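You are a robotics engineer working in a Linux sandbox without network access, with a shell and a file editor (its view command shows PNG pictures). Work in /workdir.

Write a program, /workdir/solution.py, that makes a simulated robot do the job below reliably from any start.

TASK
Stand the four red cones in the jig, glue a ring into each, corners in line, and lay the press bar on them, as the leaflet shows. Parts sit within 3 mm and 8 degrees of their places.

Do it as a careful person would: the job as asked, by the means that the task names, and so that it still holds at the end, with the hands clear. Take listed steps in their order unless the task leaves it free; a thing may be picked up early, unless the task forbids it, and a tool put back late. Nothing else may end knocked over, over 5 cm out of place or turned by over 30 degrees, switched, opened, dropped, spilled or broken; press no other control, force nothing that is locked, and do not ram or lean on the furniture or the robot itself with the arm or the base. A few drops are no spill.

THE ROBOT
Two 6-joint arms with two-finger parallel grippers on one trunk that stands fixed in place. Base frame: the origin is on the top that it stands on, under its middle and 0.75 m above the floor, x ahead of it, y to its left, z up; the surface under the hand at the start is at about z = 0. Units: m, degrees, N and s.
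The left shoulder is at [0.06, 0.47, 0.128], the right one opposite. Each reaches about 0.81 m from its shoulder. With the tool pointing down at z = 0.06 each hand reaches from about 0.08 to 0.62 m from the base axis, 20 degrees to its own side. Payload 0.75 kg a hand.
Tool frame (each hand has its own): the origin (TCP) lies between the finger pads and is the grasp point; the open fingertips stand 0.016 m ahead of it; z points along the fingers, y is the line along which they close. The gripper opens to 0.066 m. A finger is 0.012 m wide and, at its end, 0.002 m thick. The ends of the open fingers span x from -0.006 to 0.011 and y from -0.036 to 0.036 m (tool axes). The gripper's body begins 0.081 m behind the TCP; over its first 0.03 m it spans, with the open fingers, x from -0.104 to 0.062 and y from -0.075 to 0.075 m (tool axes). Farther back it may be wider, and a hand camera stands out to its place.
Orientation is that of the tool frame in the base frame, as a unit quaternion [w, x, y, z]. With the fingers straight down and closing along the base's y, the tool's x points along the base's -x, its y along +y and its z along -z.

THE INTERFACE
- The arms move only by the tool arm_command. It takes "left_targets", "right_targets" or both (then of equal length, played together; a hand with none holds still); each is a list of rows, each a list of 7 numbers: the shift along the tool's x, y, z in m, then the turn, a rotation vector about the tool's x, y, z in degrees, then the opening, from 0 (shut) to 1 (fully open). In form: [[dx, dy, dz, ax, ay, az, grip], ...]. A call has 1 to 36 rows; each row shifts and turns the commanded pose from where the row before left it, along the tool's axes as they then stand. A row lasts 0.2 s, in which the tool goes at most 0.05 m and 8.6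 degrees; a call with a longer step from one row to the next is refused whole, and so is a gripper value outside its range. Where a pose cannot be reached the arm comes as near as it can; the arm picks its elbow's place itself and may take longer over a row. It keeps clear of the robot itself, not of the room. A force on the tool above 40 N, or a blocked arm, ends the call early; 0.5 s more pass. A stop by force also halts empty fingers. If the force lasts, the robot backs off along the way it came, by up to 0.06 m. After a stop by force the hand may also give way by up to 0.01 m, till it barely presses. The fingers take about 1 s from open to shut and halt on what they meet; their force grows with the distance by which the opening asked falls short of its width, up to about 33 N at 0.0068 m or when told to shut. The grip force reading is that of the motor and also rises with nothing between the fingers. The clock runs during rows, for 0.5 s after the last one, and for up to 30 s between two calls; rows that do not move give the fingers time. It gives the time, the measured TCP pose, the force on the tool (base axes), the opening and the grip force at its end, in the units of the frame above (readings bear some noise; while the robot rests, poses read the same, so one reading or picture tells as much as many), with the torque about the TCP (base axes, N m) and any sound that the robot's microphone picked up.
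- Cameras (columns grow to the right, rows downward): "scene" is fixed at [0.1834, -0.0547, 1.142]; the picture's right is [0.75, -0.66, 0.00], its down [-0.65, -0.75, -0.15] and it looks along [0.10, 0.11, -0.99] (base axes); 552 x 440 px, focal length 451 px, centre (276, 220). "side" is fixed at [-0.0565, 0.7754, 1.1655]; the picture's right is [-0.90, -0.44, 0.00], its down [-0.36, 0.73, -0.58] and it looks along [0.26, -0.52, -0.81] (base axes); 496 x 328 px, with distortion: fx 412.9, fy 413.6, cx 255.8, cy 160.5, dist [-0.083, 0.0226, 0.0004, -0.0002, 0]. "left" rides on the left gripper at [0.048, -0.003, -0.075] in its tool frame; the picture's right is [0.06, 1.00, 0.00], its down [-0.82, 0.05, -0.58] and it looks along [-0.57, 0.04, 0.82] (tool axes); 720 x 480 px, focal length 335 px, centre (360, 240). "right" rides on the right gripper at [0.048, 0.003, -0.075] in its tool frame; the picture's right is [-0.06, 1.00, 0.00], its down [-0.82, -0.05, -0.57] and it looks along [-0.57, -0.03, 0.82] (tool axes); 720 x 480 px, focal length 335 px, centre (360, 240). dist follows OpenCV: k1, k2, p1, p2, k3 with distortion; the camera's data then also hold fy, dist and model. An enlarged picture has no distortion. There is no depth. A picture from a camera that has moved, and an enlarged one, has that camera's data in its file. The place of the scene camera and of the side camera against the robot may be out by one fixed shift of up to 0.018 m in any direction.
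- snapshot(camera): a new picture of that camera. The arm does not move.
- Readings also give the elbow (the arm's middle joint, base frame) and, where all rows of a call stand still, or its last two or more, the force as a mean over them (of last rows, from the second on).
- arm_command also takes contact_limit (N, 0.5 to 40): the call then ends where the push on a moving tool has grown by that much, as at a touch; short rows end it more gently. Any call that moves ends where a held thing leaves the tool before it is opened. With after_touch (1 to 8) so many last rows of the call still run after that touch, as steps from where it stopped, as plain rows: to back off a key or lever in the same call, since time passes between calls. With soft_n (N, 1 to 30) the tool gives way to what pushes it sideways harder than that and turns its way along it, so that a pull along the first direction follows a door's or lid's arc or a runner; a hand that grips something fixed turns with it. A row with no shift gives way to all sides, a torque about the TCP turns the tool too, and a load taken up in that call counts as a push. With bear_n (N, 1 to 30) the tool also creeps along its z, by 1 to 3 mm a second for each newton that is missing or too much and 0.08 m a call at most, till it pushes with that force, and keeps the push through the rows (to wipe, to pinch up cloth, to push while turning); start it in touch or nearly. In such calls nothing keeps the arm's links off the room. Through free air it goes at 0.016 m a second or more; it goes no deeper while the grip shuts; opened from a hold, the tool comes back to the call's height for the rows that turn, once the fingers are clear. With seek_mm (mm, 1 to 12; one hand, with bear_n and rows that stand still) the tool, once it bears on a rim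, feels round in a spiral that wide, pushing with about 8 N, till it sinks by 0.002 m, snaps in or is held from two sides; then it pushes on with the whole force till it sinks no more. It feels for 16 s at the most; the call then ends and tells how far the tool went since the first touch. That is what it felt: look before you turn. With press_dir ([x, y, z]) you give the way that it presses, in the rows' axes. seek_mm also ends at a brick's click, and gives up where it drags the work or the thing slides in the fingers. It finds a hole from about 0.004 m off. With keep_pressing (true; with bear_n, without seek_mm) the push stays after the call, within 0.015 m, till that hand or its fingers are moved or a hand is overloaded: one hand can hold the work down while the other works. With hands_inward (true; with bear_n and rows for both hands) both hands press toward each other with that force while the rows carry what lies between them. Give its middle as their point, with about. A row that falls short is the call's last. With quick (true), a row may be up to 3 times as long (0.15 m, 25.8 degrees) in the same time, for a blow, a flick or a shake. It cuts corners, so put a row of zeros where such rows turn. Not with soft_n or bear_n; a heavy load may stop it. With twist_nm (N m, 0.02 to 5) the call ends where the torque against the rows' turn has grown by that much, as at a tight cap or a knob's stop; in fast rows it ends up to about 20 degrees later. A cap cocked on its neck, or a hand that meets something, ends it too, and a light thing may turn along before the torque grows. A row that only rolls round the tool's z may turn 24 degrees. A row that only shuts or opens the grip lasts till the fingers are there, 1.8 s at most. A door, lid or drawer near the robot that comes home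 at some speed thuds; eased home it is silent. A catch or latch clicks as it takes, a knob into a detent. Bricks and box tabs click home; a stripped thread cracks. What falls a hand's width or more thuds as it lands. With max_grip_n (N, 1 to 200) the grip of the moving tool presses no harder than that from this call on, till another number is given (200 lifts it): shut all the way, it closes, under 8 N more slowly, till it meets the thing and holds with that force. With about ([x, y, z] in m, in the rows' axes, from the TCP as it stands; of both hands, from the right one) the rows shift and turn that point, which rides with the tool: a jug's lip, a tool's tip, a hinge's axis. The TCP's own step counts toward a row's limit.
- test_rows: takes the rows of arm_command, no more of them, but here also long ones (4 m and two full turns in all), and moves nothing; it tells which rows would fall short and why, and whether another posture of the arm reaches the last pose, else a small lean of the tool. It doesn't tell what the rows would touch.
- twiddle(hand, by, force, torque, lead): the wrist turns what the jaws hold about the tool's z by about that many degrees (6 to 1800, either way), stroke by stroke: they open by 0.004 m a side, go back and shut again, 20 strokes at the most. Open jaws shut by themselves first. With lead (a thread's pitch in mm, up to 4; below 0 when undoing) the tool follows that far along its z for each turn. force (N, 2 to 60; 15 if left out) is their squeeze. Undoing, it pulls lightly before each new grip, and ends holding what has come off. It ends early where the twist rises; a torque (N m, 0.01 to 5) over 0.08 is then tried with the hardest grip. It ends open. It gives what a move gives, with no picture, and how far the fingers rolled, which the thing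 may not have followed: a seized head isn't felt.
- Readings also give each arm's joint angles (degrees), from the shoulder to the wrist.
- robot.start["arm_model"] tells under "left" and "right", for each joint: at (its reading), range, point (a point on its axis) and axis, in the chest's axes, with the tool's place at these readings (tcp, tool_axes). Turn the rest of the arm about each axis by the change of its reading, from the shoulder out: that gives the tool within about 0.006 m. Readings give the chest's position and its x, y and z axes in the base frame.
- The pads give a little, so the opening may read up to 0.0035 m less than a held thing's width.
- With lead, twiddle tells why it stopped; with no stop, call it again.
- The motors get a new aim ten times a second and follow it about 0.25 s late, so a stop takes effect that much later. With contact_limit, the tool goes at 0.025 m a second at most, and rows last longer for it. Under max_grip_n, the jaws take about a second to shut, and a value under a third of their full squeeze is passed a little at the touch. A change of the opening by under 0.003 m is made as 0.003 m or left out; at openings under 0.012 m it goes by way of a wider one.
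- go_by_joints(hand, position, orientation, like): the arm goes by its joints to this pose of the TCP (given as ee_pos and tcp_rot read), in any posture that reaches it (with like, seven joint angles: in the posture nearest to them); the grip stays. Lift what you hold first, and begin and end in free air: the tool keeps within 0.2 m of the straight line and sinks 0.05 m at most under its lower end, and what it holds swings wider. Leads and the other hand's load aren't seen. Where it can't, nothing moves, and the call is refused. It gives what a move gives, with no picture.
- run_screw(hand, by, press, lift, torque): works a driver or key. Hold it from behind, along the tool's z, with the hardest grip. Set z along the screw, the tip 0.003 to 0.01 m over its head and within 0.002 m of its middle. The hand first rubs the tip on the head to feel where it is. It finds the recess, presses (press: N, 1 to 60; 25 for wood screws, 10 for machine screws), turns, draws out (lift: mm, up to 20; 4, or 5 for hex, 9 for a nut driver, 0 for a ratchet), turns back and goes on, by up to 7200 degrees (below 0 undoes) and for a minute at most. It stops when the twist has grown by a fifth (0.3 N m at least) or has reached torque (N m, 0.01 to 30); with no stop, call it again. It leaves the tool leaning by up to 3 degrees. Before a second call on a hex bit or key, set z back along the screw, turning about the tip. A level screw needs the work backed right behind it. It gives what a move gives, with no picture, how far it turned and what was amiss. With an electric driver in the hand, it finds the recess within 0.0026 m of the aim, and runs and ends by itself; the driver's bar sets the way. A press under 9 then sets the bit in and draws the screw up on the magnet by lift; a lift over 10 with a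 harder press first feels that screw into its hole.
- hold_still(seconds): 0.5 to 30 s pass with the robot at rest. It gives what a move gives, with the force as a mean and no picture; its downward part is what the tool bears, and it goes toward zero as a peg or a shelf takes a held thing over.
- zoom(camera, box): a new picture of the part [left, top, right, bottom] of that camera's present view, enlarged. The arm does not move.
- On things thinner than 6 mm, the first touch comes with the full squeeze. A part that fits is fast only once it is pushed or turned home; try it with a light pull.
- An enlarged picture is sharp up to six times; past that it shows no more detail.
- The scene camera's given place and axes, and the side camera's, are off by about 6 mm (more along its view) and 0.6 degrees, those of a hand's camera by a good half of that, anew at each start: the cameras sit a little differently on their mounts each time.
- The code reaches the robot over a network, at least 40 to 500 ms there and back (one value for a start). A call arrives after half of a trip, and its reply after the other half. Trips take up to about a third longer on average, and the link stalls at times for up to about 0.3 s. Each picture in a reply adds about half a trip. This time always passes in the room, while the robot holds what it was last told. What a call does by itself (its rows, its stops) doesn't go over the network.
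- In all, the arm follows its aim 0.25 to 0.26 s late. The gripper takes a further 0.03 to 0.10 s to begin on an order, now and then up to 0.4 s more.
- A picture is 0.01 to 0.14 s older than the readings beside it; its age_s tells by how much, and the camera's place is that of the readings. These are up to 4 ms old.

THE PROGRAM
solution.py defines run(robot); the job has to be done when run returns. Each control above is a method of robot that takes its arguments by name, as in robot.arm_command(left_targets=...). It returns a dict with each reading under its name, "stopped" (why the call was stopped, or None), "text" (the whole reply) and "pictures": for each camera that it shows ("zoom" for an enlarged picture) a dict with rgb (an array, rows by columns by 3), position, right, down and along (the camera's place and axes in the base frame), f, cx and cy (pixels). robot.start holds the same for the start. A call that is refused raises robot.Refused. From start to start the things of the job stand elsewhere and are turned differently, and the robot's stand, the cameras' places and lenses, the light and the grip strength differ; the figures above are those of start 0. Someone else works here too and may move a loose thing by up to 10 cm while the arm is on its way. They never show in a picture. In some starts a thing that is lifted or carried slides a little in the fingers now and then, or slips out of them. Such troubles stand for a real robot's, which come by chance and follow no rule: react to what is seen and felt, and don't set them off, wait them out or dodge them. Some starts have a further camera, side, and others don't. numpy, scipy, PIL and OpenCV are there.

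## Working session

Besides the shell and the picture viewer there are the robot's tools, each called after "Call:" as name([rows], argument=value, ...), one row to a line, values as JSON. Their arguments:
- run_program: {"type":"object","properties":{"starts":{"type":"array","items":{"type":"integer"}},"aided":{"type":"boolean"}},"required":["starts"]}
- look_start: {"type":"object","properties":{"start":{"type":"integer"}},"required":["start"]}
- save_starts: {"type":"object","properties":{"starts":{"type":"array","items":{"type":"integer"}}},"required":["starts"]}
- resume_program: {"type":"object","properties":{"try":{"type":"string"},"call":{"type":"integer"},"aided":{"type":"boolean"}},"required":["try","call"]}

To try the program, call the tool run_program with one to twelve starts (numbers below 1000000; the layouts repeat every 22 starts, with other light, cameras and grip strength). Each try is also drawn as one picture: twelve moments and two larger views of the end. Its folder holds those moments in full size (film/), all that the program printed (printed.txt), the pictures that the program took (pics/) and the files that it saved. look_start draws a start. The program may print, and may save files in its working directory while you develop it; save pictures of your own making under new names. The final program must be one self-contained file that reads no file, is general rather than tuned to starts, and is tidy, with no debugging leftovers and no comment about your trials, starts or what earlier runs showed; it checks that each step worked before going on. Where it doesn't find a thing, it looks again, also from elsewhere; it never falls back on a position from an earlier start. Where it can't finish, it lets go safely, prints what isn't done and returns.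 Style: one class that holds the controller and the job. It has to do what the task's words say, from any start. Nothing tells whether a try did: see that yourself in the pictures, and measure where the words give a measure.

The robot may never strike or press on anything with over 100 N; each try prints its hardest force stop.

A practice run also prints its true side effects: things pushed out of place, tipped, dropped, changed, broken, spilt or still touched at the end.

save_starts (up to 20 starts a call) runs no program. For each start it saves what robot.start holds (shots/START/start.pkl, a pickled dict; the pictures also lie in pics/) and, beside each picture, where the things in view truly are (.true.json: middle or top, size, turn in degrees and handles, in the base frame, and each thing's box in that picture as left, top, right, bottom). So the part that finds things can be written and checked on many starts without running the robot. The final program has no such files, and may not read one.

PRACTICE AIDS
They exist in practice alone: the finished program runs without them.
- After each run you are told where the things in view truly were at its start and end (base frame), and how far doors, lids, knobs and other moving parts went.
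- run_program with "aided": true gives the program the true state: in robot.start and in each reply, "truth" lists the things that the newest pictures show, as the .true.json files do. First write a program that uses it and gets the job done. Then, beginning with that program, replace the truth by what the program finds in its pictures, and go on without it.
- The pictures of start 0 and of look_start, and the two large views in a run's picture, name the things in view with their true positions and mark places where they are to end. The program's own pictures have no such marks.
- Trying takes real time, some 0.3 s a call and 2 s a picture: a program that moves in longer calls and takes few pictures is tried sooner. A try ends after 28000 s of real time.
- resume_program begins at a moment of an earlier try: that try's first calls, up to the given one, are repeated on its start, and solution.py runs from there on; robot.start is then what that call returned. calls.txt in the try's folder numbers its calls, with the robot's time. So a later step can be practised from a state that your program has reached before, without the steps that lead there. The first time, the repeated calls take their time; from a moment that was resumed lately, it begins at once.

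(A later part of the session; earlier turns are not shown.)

```bash
cd /workdir && cat src/g_job.py
```

```text
    # ------------------------------------------------------------ finding things

    def park(self, *hands):
        for hand in hands:
            if abs(self.joints(hand) - PARKED).max() > 5:
                self.swing(hand, PARKED)
            if self.arms[hand].adrift:
                self.realign(hand)

    def check_seat(self, name, socket, seat):
        """Counts a part as seated if it has been seen close enough to its seat; tells whether."""
        miss = inv(seat) @ self.nodes[name].local
        if norm(miss[:3, 3]) > 0.004 or norm(rotvec(miss)) > 7:
            return False
        self.set_node(name, "jig", seat, spread(0.3, 0.3, 0.5, 0.4, 0.4, 0.4))
        self.seated[label_of(name), socket] = name
        if label_of(name) == "ring" and self.last_let_go > self.fresh_until[socket] + 5:
            self.unglued.append(socket)
        return True

    def search_seats(self, view, label):
        """Looks for the missing parts of a kind in their seats, where they may have fallen."""
        for socket in range(KINDS[label].count):
            ready = label != "ring" or ("cone", socket) in self.seated
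            if ready and self.missing(label) and (label, socket) not in self.seated:
                name, seat = self.missing(label)[0], seats_of(label, socket)[0]
                self.set_node(name, "jig", seat, spread(3, 3, 5, 3, 3, 2))
                if not self.observe(self.close_up(name) if view.source == "scene" else view, name):
                    del self.nodes[name]
                elif not self.check_seat(name, socket, seat):
                    self.hand_over(name, None, spread(3, 3, 3, 3, 3, 3))

    def close_up(self, name):
        return self.zoom("scene", carry(self.place(name), kind_of(name).balls[:, :3]))

    def review(self, view):
        """Forgets the loose things that have gone from their places and looks for all missing."""
        if "jig" in self.nodes:
            self.observe(view, "jig")
        for name in self.loose() if view.source == "scene" else ():
            self.add_doubt(name, 0.01 * self.nodes[name].wander)
            if not self.observe(view, name) and self.observe(self.close_up(name), name) is False:
                self.forget(name)
        for label in KINDS:
            self.discover(view, label)
            if label in self.strayed and label in SEAT_HEIGHT:
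                self.search_seats(view, label)

    def survey(self):
        """Looks with the scene camera, then from above with the hands', till all is found."""
        self.review(self.snapshot("scene"))
        if self.missing(*KINDS):
            self.park(*SIDE)
            self.review(self.snapshot("scene"))
        for hand, spot, yaw in LOOKOUTS:
            lookout = pose(spot, tool_axes(yaw, -15))
            if self.missing(*KINDS) and self.strain(hand, [lookout]) < np.inf:
                self.travel(hand, lookout)
                self.review(self.snapshot(hand))
                self.review(self.snapshot("scene"))
                self.park(hand)
        if self.missing("jig"):
            raise RuntimeError("the jig isn't to be found")

    def calibrate_arm(self, hand):
        """Finds how the arm's readings are out, from the bench as its camera sees it."""
        side = SIDE[hand]
        for spot, yaw, pitch in (((-0.03, 0.22, 0.24), -70, -5), ((0, 0.3, 0.2), 10, -25)):
            spot = self.place("jig")[:3, 3] + np.multiply(spot, [1, side, 1])
            self.travel(hand, pose(spot, tool_axes(yaw * side, pitch)))
            view = self.snapshot(hand)
            for name in self.things():
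                self.observe(view, name)
        self.park(hand)

    # ------------------------------------------------------------ taking hold

    def way_in(self, hand, name, grasp):
        """The cost of bringing the open hand round a thing and of lifting it."""
        tool = self.place(name) @ grasp
        if tool[2, 2] > -0.2 or lowest_point(fingertips(FULL_OPENING), tool) < 0.002:
            return np.inf
        return self.strain(hand, [tool @ pose(-STAND_OFF * Z), tool, raised(tool, 0.03)], (name, "bench"))

    def best_grasp(self, label, onward):
        """The easiest way to take a loose thing of a kind; onward adds the cost of what follows.

        One that has fallen onto the jig is in the way, and goes first.
        """
        grip, options, names = GRIPS[label], [], self.loose(label)
        names = [name for name in names if (abs(self.seen_from("jig", name)[:2, 3]) < (0.05, 0.2)).all()] or names
        for hand, (awkward, style) in itertools.product(SIDE, grip.grasps):
            ways = []
            for name, (cost, yaw) in itertools.product(names, grip.turns):
                grasp = spin(yaw * Z) @ style
                cost += awkward + self.way_in(hand, name, grasp)
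                if cost < np.inf:
                    cost += self.effort(hand, self.place(name) @ grasp)
                    ways.append(Record(cost=cost, hand=hand, name=name, grasp=grasp))
            options += sorted(ways, key=lambda way: way.cost)[:2]
        best = Record(cost=np.inf)
        for way in sorted(options, key=lambda way: way.cost):
            if way.cost < best.cost:
                way.cost += onward(way.hand, way.name, way.grasp)
                best = min(best, way, key=lambda way: way.cost)
        if best.cost == np.inf:
            raise RuntimeError(f"neither hand has a way to take a {label}" if names else f"found no {label}")
        return best.hand, best.name, best.grasp

    def effort(self, hand, tool):
        """A cost of a tool pose that takes long to reach or is far from the arm's easiest posture."""
        joints = self.posture(hand, tool)
        moves = abs(joints - self.joints(hand)).max() + abs(self.joints(other_hand(hand)) - PARKED).max()
        return 0.1 * abs(joints - PARKED).sum() + 0.3 * moves

    def reach_for(self, hand, name, grasp):
        """Brings the open hand round a thing, looking at it all the way in.

        Tells whether that worked: if the thing turns out to lie otherwise, the hand draws back.
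        """
        aim = first = self.place(name) @ grasp
        limit = self.way_in(hand, name, grasp) + 150
        alike = [spin(yaw * Z) @ grasp for _, yaw in GRIPS[label_of(name)].turns]
        self.travel(hand, aim @ pose(-STAND_OFF * Z))
        for step in range(3):
            seen = self.sees(hand, name) if step else self.sees(hand, name, "jig")
            grasp = min(alike, key=lambda option: norm(rotvec(inv(first) @ self.place(name) @ option)))
            change = to_twist(inv(aim) @ self.place(name) @ grasp)
            if not seen or norm(change[:3]) > 20 or norm(change[3:]) > (12 if step else 25) \
                    or self.way_in(hand, name, grasp) > limit:
                break
            aim = self.place(name) @ grasp
            if step == 0:
                self.glide(hand, aim @ pose(-0.032 * Z), speed=0.7)
            elif norm((self.place(hand) - aim)[:3, 3]) > 0.0022:
                self.settle(hand, aim, 2, tries=2)
            if step > 1 or step == 1 and self.time_left() < 22:
                return True
        if step:
            self.glide(hand, aim @ pose(-STAND_OFF * Z))
        if not seen:
            self.forget(name)
            self.discover(self.snapshot(hand), label_of(name))
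            if name not in self.nodes:
                self.survey()
        return False

    def is_upright(self, name):
        return self.place(name)[2, 2] > 0.95

    def home_of(self, name):
        """Where a thing belongs, from the jig: where it was taken up, unless it has been put back."""
        here = levelled(self.place(name), kind_of(name).rests[0])
        return self.homes.get(name, inv(self.place("jig")) @ here)

    def pick(self, label, onward):
        """Grips a thing of a kind and lifts it; gives the hand."""
        grip = GRIPS[label]
        for hand in SIDE:
            self.set_grip(hand, grip.opening)
        for _ in range(5):
            hand, name, grasp = self.best_grasp(label, onward)
            self.park(other_hand(hand))
            if self.reach_for(hand, name, grasp):
                break
        else:
            raise RuntimeError(f"the {name} doesn't stay in one place")
        arm = self.arms[hand]
        self.set_grip(hand, 0, max_grip_n=grip.force)
        if not grip.widths[0] < arm.width < grip.widths[1]:
            self.add_doubt(name, self.nodes[name].wander)
            raise RuntimeError(f"the fingers missed the {name}")
        arm.load, arm.grasp, self.homes[name] = name, self.seen_from(name, hand), self.home_of(name)
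        self.hand_over(name, hand, spread(2, 2, 2, 1.5, 1.5, 1.5))
        self.glide(hand, raised(self.place(hand), 0.03), speed=0.7)
        if not self.sees(hand, name):
            raise RuntimeError(f"the {name} doesn't show in the hand")
        return hand

    # ------------------------------------------------------------ setting down

    def best_seat(self, hand, name, grasp, socket):
        """The cost of the easiest seat for a thing held so, and that seat."""
        label, options = label_of(name), []
        grip, touched = GRIPS[label], (name, self.seated.get(("cone", socket)))
        for seat in seats_of(label, socket):
            tools = [raised(self.place("jig") @ seat, height) @ grasp
                     for height in np.linspace(grip.hover, grip.release, 3)]
            cost = self.strain(hand, tools, touched)
            if cost < np.inf:
                cost += self.way_back(hand, tools[-1], touched)[0] + self.effort(hand, tools[0])
            options.append((cost, seat))
        return min(options, key=lambda option: option[0])

    def fetch(self, label, socket):
        """Takes a thing of a kind; gives the hand and the seat to which it is to go."""
        hand = self.pick(label, lambda *way: self.best_seat(*way, socket)[0])
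        name, held = self.load_of(hand)
        cost, seat = self.best_seat(hand, name, inv(held), socket)
        if cost == np.inf:
            raise RuntimeError(f"the {name} can't be brought to its seat as it is held")
        return hand, seat

    def tool_for(self, hand, seat, height):
        """The tool pose that holds the hand's load at a height above a pose on the jig."""
        return raised(self.place("jig") @ seat, height) @ inv(self.load_of(hand)[1])

    def look_at_load(self, hand):
        """The hand's camera looks, and the scene camera at the nozzle and at the bar's holes."""
        name = self.arms[hand].load
        if not self.sees(hand, name, "jig", *self.things("cone")):
            raise RuntimeError(f"the {name} doesn't show in the hand")
        for point in carry(self.place(name), CLOSE_UPS.get(name, np.zeros((0, 3)))):
            self.look_closely("scene", point, 0.08, "jig", *self.things("cone"), name)

    def hover(self, hand, seat, height):
        self.travel(hand, self.tool_for(hand, seat, height))
        self.look_at_load(hand)

    def bring(self, hand, seat, height, within):
        """Moves the load to a height above a pose on the jig, till it is seen there."""
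        for _ in range(4):
            self.settle(hand, self.tool_for(hand, seat, height), within)
            self.look_at_load(hand)
            if self.miss(hand, self.tool_for(hand, seat, height)) < within + 1.5:
                break

    def way_back(self, hand, tool, touched):
        """The cost of the easiest way for the open hand to draw back, and that way."""
        ways = []
        for swing in (0, 15, -15, 30, -30):
            swung = pose(tool[:3, 3], turn(swing * Z) @ tool[:3, :3])
            way = between(tool, swung @ pose(-WITHDRAWAL * Z), 3)
            ways.append((self.strain(hand, way, touched) + abs(swing), way))
        return min(ways, key=lambda way: way[0])

    def let_go(self, hand, *touched):
        """Opens the hand and plans its way out; fingers that are caught in something rise first."""
        arm = self.arms[hand]
        opening, arm.load = arm.opening, None
        self.set_grip(hand, opening)
        for _ in range(4):
            if arm.width < opening - 0.003:
                self.set_grip(hand, max(arm.width - 0.003, 0))
                self.glide(hand, raised(self.place(hand), 0.003), speed=0.2)
                self.set_grip(hand, opening)
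        arm.way_out = self.way_back(hand, self.place(hand), touched)[1]

    def release(self, hand, socket, seat):
        """Lets the load drop into its seat, draws back and checks that it sits there."""
        name, self.last_let_go = self.arms[hand].load, self.clock
        self.set_node(name, "jig", seat, spread(2, 2, 3, 2, 2, 2))
        try:
            self.let_go(hand, name, self.seated.get(("cone", socket)))
            self.glide(hand, *self.arms[hand].way_out)
            if not (self.sees(hand, name, "jig", *self.seated.values()) and self.check_seat(name, socket, seat)):
                raise RuntimeError(f"the {name} doesn't sit right")
        finally:
            if name not in self.seated.values():
                self.forget(name)

    def best_rest(self, hand, name, grasp, home, planned):
        """The cost of the easiest way to set a thing down at or near its home, and its pose then.

        One that has turned in the fingers since the planned grasp may have to land a little askew.
        """
        parts, home, best = kind_of(name).parts, self.place("jig") @ home, (np.inf, None)
        shifts = [(0, 0), *itertools.product((0.025, 0.05, 0.1, 0.15), range(0, 360, 45))]
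        for (reach, bearing), yaw, way in itertools.product(
                shifts, sorted(range(-180, 180, 15), key=abs), (grasp, *between(grasp, planned, 2))):
            cost = 20000 * reach + 10 * min(abs(yaw), 60) + 40 * norm(rotvec(inv(grasp) @ way))
            if cost < best[0]:
                place = pose(home[:3, 3] + reach * turn(bearing * Z)[:, 0], turn(yaw * Z) @ home[:3, :3])
                place = place @ way @ inv(grasp)
                place = raised(place, lowest_point(parts, home) - lowest_point(parts, place))
                cost += self.strain(hand, [raised(place, height) @ grasp for height in (0.03, 0)],
                                    ["bench"], (name, inv(grasp)))
                if cost < best[0]:
                    cost += self.way_back(hand, place @ grasp, (name, "bench"))[0] / 4
                    best = min(best, (cost, inv(self.place("jig")) @ place), key=lambda option: option[0])
        return best

    def carry_home(self, hand):
        """Takes the load to above the place where it is to be set down; gives that place."""
        name, planned = self.arms[hand].load, self.arms[hand].grasp
        for step in range(3):
            cost, place = self.best_rest(hand, name, inv(self.load_of(hand)[1]), self.homes[name], planned)
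            if cost == np.inf:
                raise RuntimeError(f"there is no room to set the {name} down")
            if not step or self.miss(hand, self.tool_for(hand, place, 0.03)) > 30:
                self.travel(hand, self.tool_for(hand, place, 0.03))
                self.sees(hand, name, "jig")
            else:
                break
        return place

    def set_down(self, hand, place):
        name = self.arms[hand].load
        self.settle(hand, self.tool_for(hand, place, -0.001), 4, tries=2)
        del self.homes[name]
        self.set_on_bench(name, self.place(name), kind_of(name).rests[0], 4)
        self.let_go(hand, name, "bench")

    # ------------------------------------------------------------ the steps

    def prepare(self):
        for hand in SIDE:
            self.calibrate_camera(hand)
        self.park(*SIDE)
        self.survey()
        for hand in SIDE:
            self.calibrate_arm(hand)
        self.calibrated = True

    def stand_cone(self, socket):
        hand, seat = self.fetch("cone", socket)
        self.hover(hand, seat, GRIPS["cone"].hover)
        self.bring(hand, seat, 0.03, 3)
        self.settle(hand, self.tool_for(hand, seat, GRIPS["cone"].release), 2.5, tries=3)
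        self.release(hand, socket, seat)

    def best_bead(self, hand, socket, grasp):
        """The cost of the easiest way to draw the nozzle along a seat, and the bottle's poses.

        The nozzle points at the middle of the stretch, so that it leans clear of the rim.
        """
        best, cone = (np.inf, None), self.seated["cone", socket]
        for tilt, yaw, roll in itertools.product((25, 35, 45, 55), range(0, 360, 30), range(-50, 51, 25)):
            cost, span = (tilt - 25) ** 2 / 6, 120 if tilt < 50 else 90
            axes = tool_axes(yaw, tilt, roll - heading(grasp[:3, 2]))
            bead = [pose(glue_spot(socket, yaw + k), axes) @ inv(NOZZLE) for k in range(-span, span + 1, 30)]
            tools = [raised(self.place("jig") @ dab, height) @ grasp for height in (0.04, 0) for dab in bead[::2]]
            if cost < best[0] and self.posture(hand, tools[0]) is not None:
                cost += self.effort(hand, tools[0]) + self.strain(hand, tools, [cone], ("bottle", inv(grasp)))
                best = min(best, (cost, bead), key=lambda option: option[0])
        return best

    def lay_bead(self, hand, socket, depth):
        """Draws the nozzle round most of a cone's seat, aimed a depth below it."""
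        cost, bead = self.best_bead(hand, socket, inv(self.load_of(hand)[1]))
        if cost == np.inf:
            raise RuntimeError("the nozzle can't be brought to the seat")
        inward = (SOCKET_Y[socket] * Y - carry(bead[0], NOZZLE[:3, 3])) * [1, 1, 0]
        first = pose(0.002 * inward / norm(inward)) @ bead[0]
        self.hover(hand, bead[len(bead) // 2], 0.03)
        self.bring(hand, first, 0.013, 2)
        self.settle(hand, self.tool_for(hand, first, 0), 2.5, 0.3, tries=2)
        self.glide(hand, *(self.tool_for(hand, dab, -depth) for dab in bead[1:]), speed=0.17, pressing=True)
        self.fresh_until[socket] = self.clock + OPEN_TIME
        self.arms[hand].way_out = [raised(self.place(hand), 0.035)]

    def glue_on(self, socket):
        """The area, in square mm, of the glue that shows on a cone's seat."""
        cone = self.seated["cone", socket]
        view = self.look_closely("scene", self.place(cone)[:3, 3], 0.05, cone)
        corners = np.array([glue_spot(socket, direction) for direction in range(30, 391, 60)])
        middle = np.vstack([np.linspace(a, b, 32, endpoint=False) for a, b in zip(corners, corners[1:])])
        outward = (middle - SOCKET_Y[socket] * Y) * [1, 1, 0] / 0.0275
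        seat = middle + np.arange(-4, 4.1)[:, None, None] / 1000 * outward
        return look_up(colour_map(view, "white"), pixel_of(view, carry(self.place("jig"), seat))).sum()

    def put_glue(self, socket):
        hand = self.pick("bottle", lambda hand, _, grasp: self.best_bead(hand, socket, grasp)[0])
        for depth in (0.001, 0.003, 0.005):
            self.lay_bead(hand, socket, depth)
            place = self.carry_home(hand)
            if self.glue_on(socket) > 150:
                return self.set_down(hand, place)
        raise RuntimeError("no glue shows on the seat")

    def time_left(self):
        """The seconds for which glue that waits for its ring is still fresh."""
        return min((until - self.clock for socket, until in enumerate(self.fresh_until)
                    if until > self.clock and ("ring", socket) not in self.seated), default=np.inf)

    def check_fresh(self, socket, needed):
        if self.clock + needed > self.fresh_until[socket]:
            raise RuntimeError("the glue would be dry before the ring is in")

    def glue_ring(self, socket):
        """Puts glue on a cone's seat and sets a ring into it while the glue is fresh."""
        if not self.loose("ring"):
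            raise RuntimeError("found no ring")
        self.put_glue(socket)
        hand, seat = self.fetch("ring", socket)
        self.check_fresh(socket, 6)
        self.hover(hand, seat, GRIPS["ring"].hover)
        if self.time_left() > 9:
            self.bring(hand, seat, 0.02, 4)
        bite = 0.016 - lowest_point(fingertips(self.arms[hand].width), inv(self.load_of(hand)[1]))
        self.settle(hand, self.tool_for(hand, seat, bite + 0.003), 2, 0.3, tries=2)
        self.check_fresh(socket, 0)
        self.release(hand, socket, seat)

    def stand_bottle(self):
        hand = self.pick("bottle", lambda hand, name, grasp:
                         self.best_rest(hand, name, grasp, self.home_of(name), grasp)[0])
        self.set_down(hand, self.carry_home(hand))
        self.park(hand)

    def hole_misses(self):
        """Where the underside of each of the bar's holes is from the top of its pin."""
        holes = carry(self.seen_from("jig", "bar"), HOLES)
        return holes - np.sign(holes[:, 1:2]) * PIN_Y * Y - PIN_TOP * Z

    def lay_bar(self):
        hand, seat = self.fetch("bar", 0)
        level = PIN_TOP - SEAT_HEIGHT["bar"] - HOLES[0, 2]
        self.hover(hand, seat, GRIPS["bar"].hover)
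        self.bring(hand, seat, level + 0.012, 2)
        for _ in range(8):
            for _ in range(10):
                self.glide(hand, self.tool_for(hand, seat, level + 0.005), speed=0.3)
                if norm(self.hole_misses()[:, :2], axis=1).max() < 0.0012:
                    break
            self.look_at_load(hand)
            if norm(self.hole_misses()[:, :2], axis=1).max() < 0.0018:
                self.glide(hand, self.tool_for(hand, seat, level - 0.008), speed=0.2)
                self.add_doubt("bar", spread(1.5, 0.3, 0.5, 1, 1, 2))
                self.look_at_load(hand)
                if self.hole_misses()[:, 2].max() < -0.003:
                    break
        else:
            raise RuntimeError("the bar doesn't go onto the pins")
        self.glide(hand, self.tool_for(hand, seat, GRIPS["bar"].release), speed=0.2)
        self.release(hand, 0, seat)

    # ------------------------------------------------------------ the job

    def left_to_do(self):
        """The steps that aren't done, in their order, each with what it is called."""
        cones = [(f"stand a cone in socket {socket + 1}", partial(self.stand_cone, socket))
                 for socket in range(4) if ("cone", socket) not in self.seated]
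        rings = [(f"glue a ring into cone {socket + 1}", partial(self.glue_ring, socket))
                 for socket in RING_ORDER if ("ring", socket) not in self.seated]
        bar = [("lay the press bar on the rings", self.lay_bar)] * (("bar", 0) not in self.seated)
        fallen = "bottle" not in self.nodes or not self.is_upright("bottle")
        bottle = [("stand the glue bottle in its place", self.stand_bottle)] * fallen
        return cones + (bottle + rings + bar if rings else bar + bottle)

    def recover(self):
        """Draws the hands back from whatever they were at, sets down what they hold and parks them."""
        self.take_readings(self.robot.hold_still(seconds=1.0))
        for hand, arm in self.arms.items():
            if arm.load:
                self.glide(hand, raised(self.place(hand), 0.05))
                self.set_down(hand, self.carry_home(hand))
            elif arm.grip == 0 or self.gaps(hand, self.joints(hand)).min() < MARGIN:
                self.let_go(hand, *self.things(), "bench")
        self.park(*SIDE)

    def attempt(self, action):
        """Tells whether an action went through."""
        try:
            action()
        except (RuntimeError, self.robot.Refused) as trouble:
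            print("Trouble:", trouble)
            return False
        return True

    def next_step(self):
        """Looks at the bench and takes the first step that is left."""
        if not self.calibrated:
            self.prepare()
        self.survey()
        for _, step in self.left_to_do()[:1]:
            step()

    def work(self):
        self.take_readings(self.robot.hold_still(seconds=0.5))
        troubles = 0
        while self.left_to_do() and troubles < MOST_TROUBLES:
            if not self.attempt(self.next_step):
                troubles += 1
                any(self.attempt(self.recover) for _ in range(3))
        any(self.attempt(self.recover) for _ in range(3))
        for step, _ in self.left_to_do():
            print("Not done:", step)
        for socket in self.unglued:
            print(f"Not done: the ring of cone {socket + 1} fell in where there was no fresh glue")


def run(robot):
    Assembly(robot).work()
```

```bash
cd /workdir && sed -n 298,315p src/f_core.py; cat dev/harness.py; cat dev/dry.py
```

```text
        return into @ (ON_BENCH + (label in self.strayed) * LEANING) @ into.T

    def match_spot(self, camera, label, lying, spot):
        """The best fit, in an enlarged picture, of a thing that rests with its patch at a spot."""
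        sort, into = KINDS[label], adjoint(inv(lying.place))
        span = 1.2 * norm(carry(lying.place, sort.balls[:, :3]), axis=1).max()
        view = self.zoom(camera, spot + block((-span, span), (-span, span), [0]))
        blockers, fits = self.blockers(view, None), []
        doubt = self.play_of(label, lying) + into @ spread(0.6, 0.6, 0, 0, 0, 10) @ into.T
        for yaw in lying.headings:
            guess = inv(view.frame) @ pose(spot * [1, 1, 0], turn(yaw * Z)) @ lying.place
            fits.append(fit_model(view, sort.parts, guess, doubt, blockers, tries=0))
            if len(fits) >= 4 and max(fit.share for fit in fits) > sort.usual and label not in self.strayed:
                break
        best = max(fits, key=lambda fit: fit.merit * (fit.count >= 20))
        best.lying = lying
        return best

# ================= development harness (not part of the final program)
import time, pickle, traceback, copy, os
np.set_printoptions(precision=2, suppress=True, linewidth=200)
LOG = open('log.txt', 'w')
def P(*a):
    print(*a, file=LOG, flush=True)
def overlay(view, items, blockers=()):
    im = np.clip(255 * (view.rgb[..., ::-1] * 0.8) ** 0.8, 0, 255).astype(np.uint8).copy()
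    for parts, rel, bl, col in items:
        e = visible_edges(view, parts, rel, bl, 3)
        for u in project(view, carry(rel, e.points)): cv2.circle(im, (int(u[0]), int(u[1])), 0, col, -1)
    return im
class Counting:
    def __init__(s, robot):
        s.robot = robot; s.start = robot.start; s.Refused = robot.Refused; s.n = 0; s.t = robot.start.get('time_s', 0); s.truth = robot.start.get('truth'); s.last = robot.start
    def __getattr__(s, k):
        f = getattr(s.robot, k)
        def g(**kw):
            r = f(**kw); s.n += 1; s.t = r.get('time_s', s.t); s.last = r
            if r.get('truth'): s.truth = r['truth']
            if r.get('stopped'): P('   STOP', r['stopped'], '|', r['text'][:600].replace('\n', ' / '))
            elif k == 'arm_command':
                extra = [l for l in r['text'].split('\n') if not any(w in l.split(':')[0] for w in ('left_', 'right_', 'chest', 'time_s'))]
                if extra and extra != getattr(Counting, 'seen', None): Counting.seen = extra; P('   TEXT', extra)
            return r
        return g
CEN = {'cone': (0, 0, -.0495), 'ring': (0, 0, .008), 'bottle': (0, 0, .054), 'bar': (0, 0, .024)}
class Dev(Assembly):
    def __init__(s, robot):
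        s.robot = robot
        if 'scene' in robot.start.get('pictures', {}) and robot.start.get('time_s', 1) < .5: super().__init__(robot)
    def tag(s): return f'[{s.robot.n} {s.robot.t:.0f}s]'
    def absorb(s, camera, name, fit, wanted=True):
        before = s.seen_from(camera, name); odd = s.weigh(camera, name, fit)[2]
        ok = super().absorb(camera, name, fit, wanted)
        msg = ''
        k = name.split()[0]
        if s.robot.truth and k in CEN:
            c = carry(s.place(name), CEN[k]); T = [t for t in s.robot.truth if k in t['name']]
            if T:
                b = min(T, key=lambda t: norm(c - t['centre'])); msg = f"truth err {(c - b['centre']) * 1e3} yaw {b['yaw']} tilt {b['tilt']}"
        P(s.tag(), ' fit', camera[:5], name, f'sh {fit.share:.2f} n {fit.count} odd {odd:.0f} d', to_twist(inv(before) @ s.seen_from(camera, name)).round(1), 'local', to_twist(s.nodes[name].local).round(1) if s.nodes[name].parent else '', msg, '' if ok else 'REFUSED')
        return ok
    def observe(s, view, name, wanted=False):
        r = super().observe(view, name, wanted)
        if r is False: P(s.tag(), ' MISS', view.camera, name)
        view.drawn = getattr(view, 'drawn', []) + [(kind_of(name).parts, s.seen_from(view.camera, name), s.blockers(view, name), (0, 255, 0) if r else (0, 0, 255))]
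        cv2.imwrite(f'o{view.n:03d}_{view.source}.jpg', overlay(view, view.drawn))
        return r
    def view_of(s, camera, picture):
        v = super().view_of(camera, picture); v.n = s.robot.n
        if camera in SIDE: P(s.tag(), ' creep', to_twist(inv(s.arms[camera].tool) @ camera_pose(picture) @ inv(CAMERA_MOUNT[camera])))
        return v
    def match_spot(s, camera, label, lying, spot):
        f = super().match_spot(camera, label, lying, spot); P(s.tag(), ' spot', camera, label, lying.height, spot[:2] * 1e3, f'{f.share:.2f} {f.count} m {f.merit:.2f}'); return f
    def play(s, hand, path, speed, pressing=False):
        a = s.arms[hand]; lean = a.lean.copy(); q0 = s.joints(hand)
        super().play(hand, path, speed, pressing)
        e = s.joints(hand) - path[-1]; T = chain(hand, path[-1])[-1]
        P(s.tag(), hand[0], 'q', s.joints(hand).round(0), 'dq', (path[-1] - q0).round(1), 'e', e.round(2), 'flip', ((a.lean - lean) / 2).astype(int), 'mm', ((chain(hand, s.joints(hand))[-1] - T)[:3, 3] * 1e3).round(1), f'w {a.width * 1e3:.1f}')
    def set_grip(s, hand, opening, **kw):
        n = s.robot.n; super().set_grip(hand, opening, **kw)
        if n != s.robot.n: P(s.tag(), 'grip', hand, opening, kw, s.arms[hand].width, s.robot.last[hand + '_finger_force'])
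    def route(s, hand, start, goal):
        t = time.process_time(); p = super().route(hand, start, goal)
        P(s.tag(), ' route', len(p), f'gap {s.gaps(hand, p, load=s.load_of(hand)).min() * 1e3:.0f} cpu {time.process_time() - t:.1f}'); return p
    def best_bead(s, hand, socket, grasp):
        t = time.process_time(); c, d = super().best_bead(hand, socket, grasp); B = d[0] if d else np.eye(4); P(s.tag(), f' bead {hand[0]} s{socket} c{c:.0f} az{heading(B[:,2]):.0f} t{angle_between(B[:3,2],-Z):.0f} h{heading((B@grasp)[:,2]):.0f} cpu {time.process_time() - t:.1f}'); return c, d
    def best_rest(s, hand, name, grasp, home, planned):
        t = time.process_time(); c, p = super().best_rest(hand, name, grasp, home, planned); P(s.tag(), f' rest {name} c{c:.0f}', None if p is None else to_twist(inv(home) @ p).round(), 'turned', to_twist(inv(planned) @ grasp).round(), f'cpu {time.process_time() - t:.1f}'); return c, p
    def check_fresh(s, socket, needed):
        P(s.tag(), f' AGE s{socket} {s.clock - s.fresh_until[socket] + OPEN_TIME:.1f} needed {needed}'); super().check_fresh(socket, needed)
    def check_seat(s, name, socket, seat):
        m = to_twist(inv(seat) @ s.nodes[name].local); r = super().check_seat(name, socket, seat); P(s.tag(), ' SEAT', name, socket, m.round(1), r); return r
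    def forget(s, name):
        P(s.tag(), ' FORGET', name); super().forget(name)
    def attempt(s, action):
        def g():
            try: action()
            except (RuntimeError, s.robot.Refused) as e: P(s.tag(), '!! TROUBLE', e); raise
        return super().attempt(g)
    def best_grasp(s, label, onward):
        t = time.process_time(); h, n, g = super().best_grasp(label, onward); T = s.place(n) @ g
        P(s.tag(), ' grasp', h, n, s.place(n)[:3, 3] * 1e3, f'head {heading(-T[:,0] if T[2,2] < -.99 else T[:,2]):.0f} slant {angle_between(T[:3,2],-Z):.0f} cpu {time.process_time() - t:.1f}'); return h, n, g
    def glue_on(s, k):
        d = super().glue_on(k); P(s.tag(), f' GLUE {k} area {d:.0f} pic {s.robot.n}'); return d
    def hole_misses(s):
        m = super().hole_misses(); t = (m * 1e3).round(1).tolist()
        if t != getattr(Dev, 'hm', None): Dev.hm = t; P(s.tag(), ' HOLES', t)
        return m
    def glide(s, hand, *tools, **kw):
        super().glide(hand, *tools, **kw); L = s.arms[hand].load
        if L and 'jig' in s.nodes:
            F = s.seen_from('jig', L) @ (NOZZLE if L == 'bottle' else np.eye(4)); k = 0 if L == 'bar' else SOCKET_Y[np.argmin(abs(SOCKET_Y - F[1, 3]))]
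            P(s.tag(), ' AT', L, (F[:3, 3] - [0, k, SEAT_HEIGHT.get(label_of(L), .1165)]) * 1e3, 'rot', rotvec(F), f'miss {s.miss(hand, tools[-1]):.1f} F', s.robot.last.get(hand + '_wrist_force'))
    def checkpoint(s, label):
        pickle.dump({k: v for k, v in s.__dict__.items() if k != 'robot'}, open(f'cp_{label}.pkl', 'wb')); P(s.tag(), 'CHECKPOINT', label, 'call', s.robot.n)
        P('   offsets', {h: a.offsets for h, a in s.arms.items()})
    def restore(s, path):
        s.__dict__.update(pickle.load(open(path, 'rb')))
        st = path.split('_start')[1].split('/')[0]
        s.robot.start = {**s.robot.start, 'pictures': {c: {**__import__('json').load(open(f'{os.path.dirname(path)}/pics/000_{c}.json')), 'rgb': cv2.imread(f'{os.path.dirname(path)}/pics/000_{c}.png')} for c in ('scene', 'left', 'right')}} if not hasattr(s, 'lenses') else s.robot.start
        if not hasattr(s, 'lenses'): s.lenses = {c: lens_of(p) for c, p in s.robot.start['pictures'].items()}
        for a in s.arms.values(): a.opening = getattr(a, 'opening', .066); a.adrift = getattr(a, 'adrift', False)
        if 'left_ee_pos' in s.robot.start: s.take_readings(s.robot.start)
for _n in [n for n in ('prepare', 'pick', 'stand_cone', 'lay_bead', 'glue_ring', 'lay_bar', 'recover', 'set_down', 'stand_bottle') if hasattr(Assembly, n)]:
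    def _wrap(_n=_n):
        def f(s, *a, **k):
            P(s.tag(), '==', _n, [x for x in a if isinstance(x, (str, int))])
            r = getattr(Assembly, _n)(s, *a, **k)
            if _n not in ('set_down', 'lay_bead'): s.checkpoint(f'{s.robot.n:03d}_{_n}')
            return r
        setattr(Dev, _n, f)
    _wrap()
def run(robot):
    job = Dev(Counting(robot))
    try: main(job)
    except Exception: P(traceback.format_exc()); print(traceback.format_exc()[-400:])
    P(job.tag(), 'END cpu', time.process_time())
def main(job): job.work()
exec(open('/workdir/dev/off.py').read())
PLAY[:] = 0
class Fake:
    class Refused(Exception): pass
    def __init__(s, trip): s.t = 0; s.trip = trip; s.cpu = time.process_time(); s.calls = 0
    def tick(s, dt):
        now = time.process_time(); s.t += dt + now - s.cpu; s.cpu = now; s.calls += 1
    def reply(s):
        r = dict(time_s=s.t, stopped=None, text='')
        for h, a in s.J.arms.items():
            T = a.commanded_tool; x, y, z, w = Rotation.from_matrix(T[:3, :3]).as_quat()
            q = solve_arm(h, T)
            r.update({h + '_tcp_rot': [w, x, y, z], h + '_ee_pos': T[:3, 3], h + '_joint angles': np.insert(q * joint_signs(h), 2, 0), h + '_gripper_width': s.width[h]})
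        return r
    def arm_command(s, left_targets=None, right_targets=None, **kw):
        h, rows = ('left', left_targets) if left_targets else ('right', right_targets)
        g = rows[-1][6]; w = g * .066 if g else {15: .055, 19: .021, 12: .057, 200: .0218}[kw.get('max_grip_n', s.force)]
        s.force = kw.get('max_grip_n', s.force)
        s.tick(.2 * len(rows) + .5 + s.trip + (1.0 if abs(w - s.width[h]) > .003 else 0)); s.width[h] = w
        return s.reply()
    def hold_still(s, seconds): s.tick(seconds + s.trip); return s.reply()
class Dry(Assembly):
    def sees(s, hand, name, *others): s.robot.tick(1.5 * s.robot.trip + .25); return True
    def look_closely(s, *a): s.robot.tick(1.5 * s.robot.trip + .25)
    def glue_on(s, k): s.robot.tick(1.5 * s.robot.trip + .25); return 999
    def survey(s): s.robot.tick(2)
    def check_fresh(s, socket, needed):
        if not needed: s.ages.append(round(s.clock - s.fresh_until[socket] + OPEN_TIME))
    def route(s, hand, start, goal):
        t = time.process_time(); p = super().route(hand, start, goal); t = time.process_time() - t
        L = s.load_of(hand); T = chain(hand, p)[-1][:, :3, 3]; a, b = T[0], T[-1]; d = (b - a)[:2]
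        k = np.clip((T - a)[:, :2] @ d / (d @ d + 1e-9), 0, 1)
        s.routes.append(Record(load=label_of(L[0]) if L else 'empty', rows=len(paced(hand, p, 1.2)), cpu=t, gap=s.gaps(hand, p, load=L).min() * 1e3, top=T[:, 2].max() * 1e3,
                               side=norm((T - a)[:, :2] - k[:, None] * d, axis=1).max() * 1e3))
        if s.cases is not None: s.cases.append((pickle.dumps({k: v for k, v in s.__dict__.items() if k not in ('robot', 'cases', 'routes')}), hand, start, goal))
        return p
def dry(st, trip=.15, cases=None):
    J = job_of(st); J.__class__ = Dry; R = J.robot = Fake(trip); R.J = J; R.force = 15; R.width = {h: .066 for h in SIDE}
    J.calibrated = True; J.ages = []; J.routes = []; J.cases = cases
    for h, a in J.arms.items(): a.reading = PARKED.copy(); a.tool = chain(h, PARKED)[-1]; J.restart_command(h)
    return J
def stats(routes):
    for k in ('empty', 'cone', 'bottle', 'ring', 'bar'):
        r = [x for x in routes if x.load == k]
        if r: print(f'  {k:6s} n {len(r):3d}', ' '.join(f"{f} {np.mean([getattr(x, f) for x in r]):.{f == 'cpu':d}f}/{(min if f == 'gap' else max)(getattr(x, f) for x in r):.{f == 'cpu':d}f}" for f in ('rows', 'cpu', 'gap', 'top', 'side')))
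if __name__ == '__main__' and sys.argv[0].endswith('dry.py'):
    allr, cases = [], []
    for st in map(int, sys.argv[3:]):
        J = dry(st, float(sys.argv[2]), cases); t = time.process_time(); J.work(); allr += J.routes
        print(st, f'time {J.clock:.0f} calls {J.robot.calls} cpu {time.process_time() - t:.0f} ages', J.ages, flush=True)
    stats(allr); pickle.dump(cases, open(sys.argv[1], 'wb'))
```

```bash
cd /workdir && for s in 22 23 24 25 26 27 28 29 30 11 12 20; do echo "== $s"; ./lg 041_start$s 150 | grep -e AGE -e TROUBLE -e FORGET -e Trouble -e "Not done" -e HOLES | head -30; done
```

```text
== 22
[204 295s] AGE s3 24.8 needed 6
[210 304s] AGE s3 34.4 needed 0
[252 378s] AGE s2 26.2 needed 6
[259 389s] AGE s2 37.0 needed 0
[299 467s] AGE s1 25.2 needed 6
[305 478s] AGE s1 36.1 needed 0
[344 555s] AGE s0 24.8 needed 6
[349 565s] AGE s0 34.5 needed 0
[379 601s] HOLES [[-0.2, 0.6, 2.8], [-2.2, 0.6, 0.8]]
[380 602s] HOLES [[-0.1, -1.7, 2.8], [-0.3, -1.7, -0.4]]
[381 603s] HOLES [[-0.4, -0.2, 5.0], [1.2, -0.2, 4.2]]
[384 603s] HOLES [[-0.6, 0.1, 5.2], [1.6, 0.1, 4.3]]
[388 607s] HOLES [[0.2, 1.8, -4.1], [1.2, 1.8, -3.1]]
== 23
[165 259s] AGE s3 23.7 needed 6
[174 272s] AGE s3 36.3 needed 0
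[215 344s] AGE s2 23.9 needed 6
[222 354s] AGE s2 34.1 needed 0
[261 428s] AGE s1 26.4 needed 6
[266 439s] AGE s1 36.6 needed 0
[303 512s] AGE s0 25.1 needed 6
[308 522s] AGE s0 34.9 needed 0
[335 553s] HOLES [[1.2, 2.6, 5.9], [-1.3, 2.6, 8.1]]
[336 554s] HOLES [[0.9, 0.1, 5.7], [1.3, 0.1, 4.2]]
[337 555s] HOLES [[0.0, -1.1, 3.3], [2.1, -1.1, 1.4]]
[338 556s] HOLES [[-2.2, 0.7, 3.8], [-3.2, 0.7, 3.0]]
[339 556s] HOLES [[0.7, -1.0, 5.1], [-0.1, -1.0, 1.9]]
[342 556s] HOLES [[1.1, -0.9, 4.8], [0.5, -0.9, 2.3]]
[346 560s] HOLES [[0.5, 1.7, -10.2], [2.8, 1.6, 1.8]]
[347 563s] HOLES [[-2.3, -1.4, 4.3], [-0.9, -1.4, 4.5]]
[348 564s] HOLES [[-0.3, -1.1, 5.5], [1.2, -1.1, 3.9]]
[349 565s] HOLES [[0.9, -0.7, 5.2], [-0.0, -0.7, 4.7]]
[352 565s] HOLES [[1.2, -0.4, 4.3], [0.0, -0.5, 5.5]]
[356 568s] HOLES [[1.1, 1.5, -6.6], [-0.7, 1.4, -3.0]]
== 24
[166 251s] AGE s3 22.4 needed 6
[174 264s] AGE s3 35.0 needed 0
[222 340s] AGE s2 23.5 needed 6
[228 350s] AGE s2 33.9 needed 0
[269 424s] AGE s1 26.5 needed 6
[276 438s] AGE s1 40.5 needed 0
[315 513s] AGE s0 24.3 needed 6
[320 523s] AGE s0 34.3 needed 0
[348 557s] HOLES [[0.6, -0.6, 8.0], [0.8, -0.6, 7.6]]
[351 557s] HOLES [[0.9, -0.6, 8.1], [0.5, -0.6, 7.6]]
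[355 560s] HOLES [[0.1, 1.1, -6.2], [-0.1, 1.1, -3.2]]
== 25
[161 218s] AGE s3 20.9 needed 6
[169 230s] AGE s3 32.3 needed 0
[211 299s] AGE s2 26.1 needed 6
[217 307s] AGE s2 34.2 needed 0
[256 376s] AGE s1 24.2 needed 6
[262 386s] AGE s1 34.6 needed 0
[300 460s] AGE s0 25.0 needed 6
[307 470s] AGE s0 35.4 needed 0
[335 508s] HOLES [[2.0, 1.0, 7.9], [1.1, 1.0, 7.5]]
[336 509s] HOLES [[0.0, 0.0, 2.3], [1.2, 0.0, 0.7]]
[337 510s] HOLES [[-2.8, 0.6, 3.5], [-0.4, 0.6, 3.1]]
[338 511s] HOLES [[-1.0, -1.0, 4.8], [-2.3, -1.0, 2.6]]
[339 512s] HOLES [[1.8, 0.7, 4.4], [1.9, 0.6, 6.4]]
[340 513s] HOLES [[-0.0, -0.4, 6.2], [-1.0, -0.4, 4.7]]
[343 513s] HOLES [[-0.1, -0.4, 6.0], [-0.9, -0.4, 4.5]]
[347 516s] HOLES [[0.5, 0.5, -7.7], [-0.6, 0.5, -5.4]]
== 26
[174 234s] AGE s3 26.5 needed 6
[181 245s] AGE s3 37.8 needed 0
[221 308s] AGE s2 21.7 needed 6
[226 317s] AGE s2 30.9 needed 0
[264 385s] AGE s1 25.3 needed 6
[269 393s] AGE s1 33.6 needed 0
[311 469s] AGE s0 23.6 needed 6
[316 477s] AGE s0 32.2 needed 0
[345 510s] HOLES [[-0.2, -0.3, 4.2], [0.6, -0.3, 3.4]]
[348 510s] HOLES [[-0.2, -0.3, 4.0], [0.7, -0.3, 3.6]]
[352 513s] HOLES [[0.3, -0.4, -7.3], [0.9, -0.4, -6.1]]
== 27
[174 280s] AGE s3 26.3 needed 6
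[180 292s] AGE s3 37.6 needed 0
[222 368s] AGE s2 25.6 needed 6
[227 378s] AGE s2 35.8 needed 0
[266 453s] AGE s1 25.1 needed 6
[274 467s] AGE s1 39.4 needed 0
[311 548s] AGE s0 27.1 needed 6
[316 557s] AGE s0 36.6 needed 0
[341 592s] HOLES [[0.0, 0.1, 4.3], [-0.7, 0.1, 3.4]]
[344 592s] HOLES [[-0.0, 0.1, 4.3], [-0.5, 0.1, 3.5]]
[348 596s] HOLES [[-0.2, -0.4, -7.8], [-0.2, -0.4, -9.3]]
== 28
[148 225s] FORGET bottle
[148 225s] !! TROUBLE the bottle slipped out of the fingers
[188 300s] AGE s3 23.3 needed 6
[194 311s] AGE s3 33.4 needed 0
[236 384s] AGE s2 25.2 needed 6
[242 394s] AGE s2 35.1 needed 0
[279 465s] AGE s1 27.7 needed 6
[285 475s] AGE s1 38.3 needed 0
[323 550s] AGE s0 27.4 needed 6
[328 560s] AGE s0 37.3 needed 0
[354 592s] HOLES [[0.8, -0.8, 5.6], [1.6, -0.8, 6.0]]
[355 592s] HOLES [[-1.4, 0.2, 5.0], [0.1, 0.2, 4.8]]
[356 593s] HOLES [[0.9, -0.2, 3.9], [-2.3, -0.2, 3.6]]
[357 594s] HOLES [[-1.2, -1.7, 4.9], [-1.1, -1.7, 1.7]]
[358 595s] HOLES [[-0.1, 0.5, 6.5], [0.1, 0.5, 5.1]]
[361 595s] HOLES [[-0.2, 0.6, 6.5], [0.8, 0.6, 5.5]]
[365 598s] HOLES [[0.8, 1.6, -3.1], [1.7, 1.6, -0.2]]
[366 601s] HOLES [[-0.6, -1.0, -0.9], [-0.9, -1.0, -2.9]]
[367 603s] HOLES [[0.2, -0.7, 5.4], [-1.4, -0.8, 2.8]]
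[368 603s] HOLES [[0.6, 0.2, 5.2], [-0.8, 0.2, 5.0]]
[371 603s] HOLES [[0.8, 0.3, 5.4], [-0.8, 0.3, 4.9]]
[375 607s] HOLES [[1.0, 1.1, -3.3], [0.8, 1.1, -0.8]]
[376 610s] HOLES [[-0.5, -1.2, -0.8], [-1.1, -1.2, -3.1]]
[377 611s] HOLES [[-0.4, -0.2, 4.4], [0.1, -0.2, 3.3]]
[380 611s] HOLES [[-0.3, 0.1, 4.4], [0.4, 0.1, 3.7]]
[384 615s] HOLES [[0.7, 0.9, -5.8], [1.1, 0.9, -3.0]]
== 29
[150 267s] AGE s3 25.3 needed 6
[156 279s] AGE s3 37.2 needed 0
[195 364s] AGE s2 30.7 needed 6
[204 378s] AGE s2 44.9 needed 0
[243 463s] AGE s1 27.8 needed 6
[248 475s] AGE s1 40.1 needed 0
[291 568s] AGE s0 28.8 needed 6
[297 583s] AGE s0 43.2 needed 0
[322 623s] HOLES [[1.2, 0.6, 6.4], [1.3, 0.6, 5.7]]
[323 624s] HOLES [[0.2, 0.2, 3.9], [0.4, 0.1, 2.7]]
[326 624s] HOLES [[-0.0, 0.2, 3.7], [0.5, 0.2, 2.6]]
[330 628s] HOLES [[-1.0, 0.6, -8.5], [0.3, 0.6, -9.9]]
== 30
[41 46s] FORGET cone 1
[41 46s] !! TROUBLE the cone 1 slipped out of the fingers
[46 52s] FORGET cone 3
[128 147s] !! TROUBLE neither hand has a way to take a cone
[132 157s] !! TROUBLE neither hand has a way to take a cone
[136 160s] !! TROUBLE neither hand has a way to take a cone
[139 163s] !! TROUBLE neither hand has a way to take a cone
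[142 166s] !! TROUBLE neither hand has a way to take a cone
[145 169s] !! TROUBLE neither hand has a way to take a cone
[148 172s] !! TROUBLE neither hand has a way to take a cone
[152 176s] !! TROUBLE neither hand has a way to take a cone
[155 179s] !! TROUBLE neither hand has a way to take a cone
[158 182s] !! TROUBLE neither hand has a way to take a cone
[161 185s] !! TROUBLE neither hand has a way to take a cone
[164 188s] !! TROUBLE neither hand has a way to take a cone
[167 191s] !! TROUBLE neither hand has a way to take a cone
== 11
[145 217s] AGE s3 23.8 needed 6
[151 226s] AGE s3 32.8 needed 0
[195 305s] AGE s2 33.4 needed 6
[200 315s] AGE s2 43.1 needed 0
[226 369s] FORGET bottle
[226 369s] !! TROUBLE the bottle slipped out of the fingers
[233 390s] FORGET bottle
[242 429s] FORGET bottle
[248 448s] FORGET bottle
[254 461s] FORGET bottle
[257 461s] !! TROUBLE the bottle doesn't stay in one place
[261 470s] FORGET bottle
[264 484s] FORGET bottle
[269 495s] FORGET bottle
[274 506s] FORGET bottle
[280 519s] FORGET bottle
[286 530s] FORGET bottle
[290 530s] !! TROUBLE the bottle doesn't stay in one place
[297 563s] !! TROUBLE neither hand has a way to take a bottle
[301 572s] !! TROUBLE neither hand has a way to take a bottle
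[304 575s] !! TROUBLE neither hand has a way to take a bottle
[308 578s] !! TROUBLE neither hand has a way to take a bottle
[311 581s] !! TROUBLE neither hand has a way to take a bottle
[314 584s] !! TROUBLE neither hand has a way to take a bottle
[317 587s] !! TROUBLE neither hand has a way to take a bottle
[321 589s] !! TROUBLE neither hand has a way to take a bottle
[324 592s] !! TROUBLE neither hand has a way to take a bottle
[327 595s] !! TROUBLE neither hand has a way to take a bottle
[330 598s] !! TROUBLE neither hand has a way to take a bottle
== 12
[177 254s] AGE s3 23.4 needed 6
[183 263s] AGE s3 32.1 needed 0
[223 326s] AGE s2 22.1 needed 6
[228 334s] AGE s2 30.0 needed 0
[267 401s] AGE s1 24.9 needed 6
[272 409s] AGE s1 33.3 needed 0
[309 481s] AGE s0 24.8 needed 6
[314 491s] AGE s0 35.0 needed 0
[339 519s] HOLES [[-1.2, -0.0, 4.9], [0.9, -0.0, 5.6]]
[342 519s] HOLES [[-1.2, 0.1, 5.0], [1.0, 0.1, 5.6]]
[346 522s] HOLES [[0.1, 1.2, -7.5], [1.0, 1.2, -10.3]]
== 20
[175 263s] AGE s3 33.3 needed 6
[183 278s] AGE s3 48.5 needed 0
[225 352s] AGE s2 25.9 needed 6
[231 364s] AGE s2 37.3 needed 0
[271 439s] AGE s1 27.2 needed 6
[277 448s] AGE s1 36.5 needed 0
[315 524s] AGE s0 24.7 needed 6
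[321 536s] AGE s0 37.0 needed 0
[348 575s] HOLES [[1.3, 0.4, 6.5], [1.9, 0.4, 10.1]]
[349 576s] HOLES [[0.0, -0.8, 7.7], [0.5, -0.8, 8.1]]
[352 576s] HOLES [[-0.1, -0.9, 7.8], [0.5, -0.9, 8.0]]
[356 579s] HOLES [[0.3, 0.7, -10.1], [0.2, 0.7, -7.2]]
```

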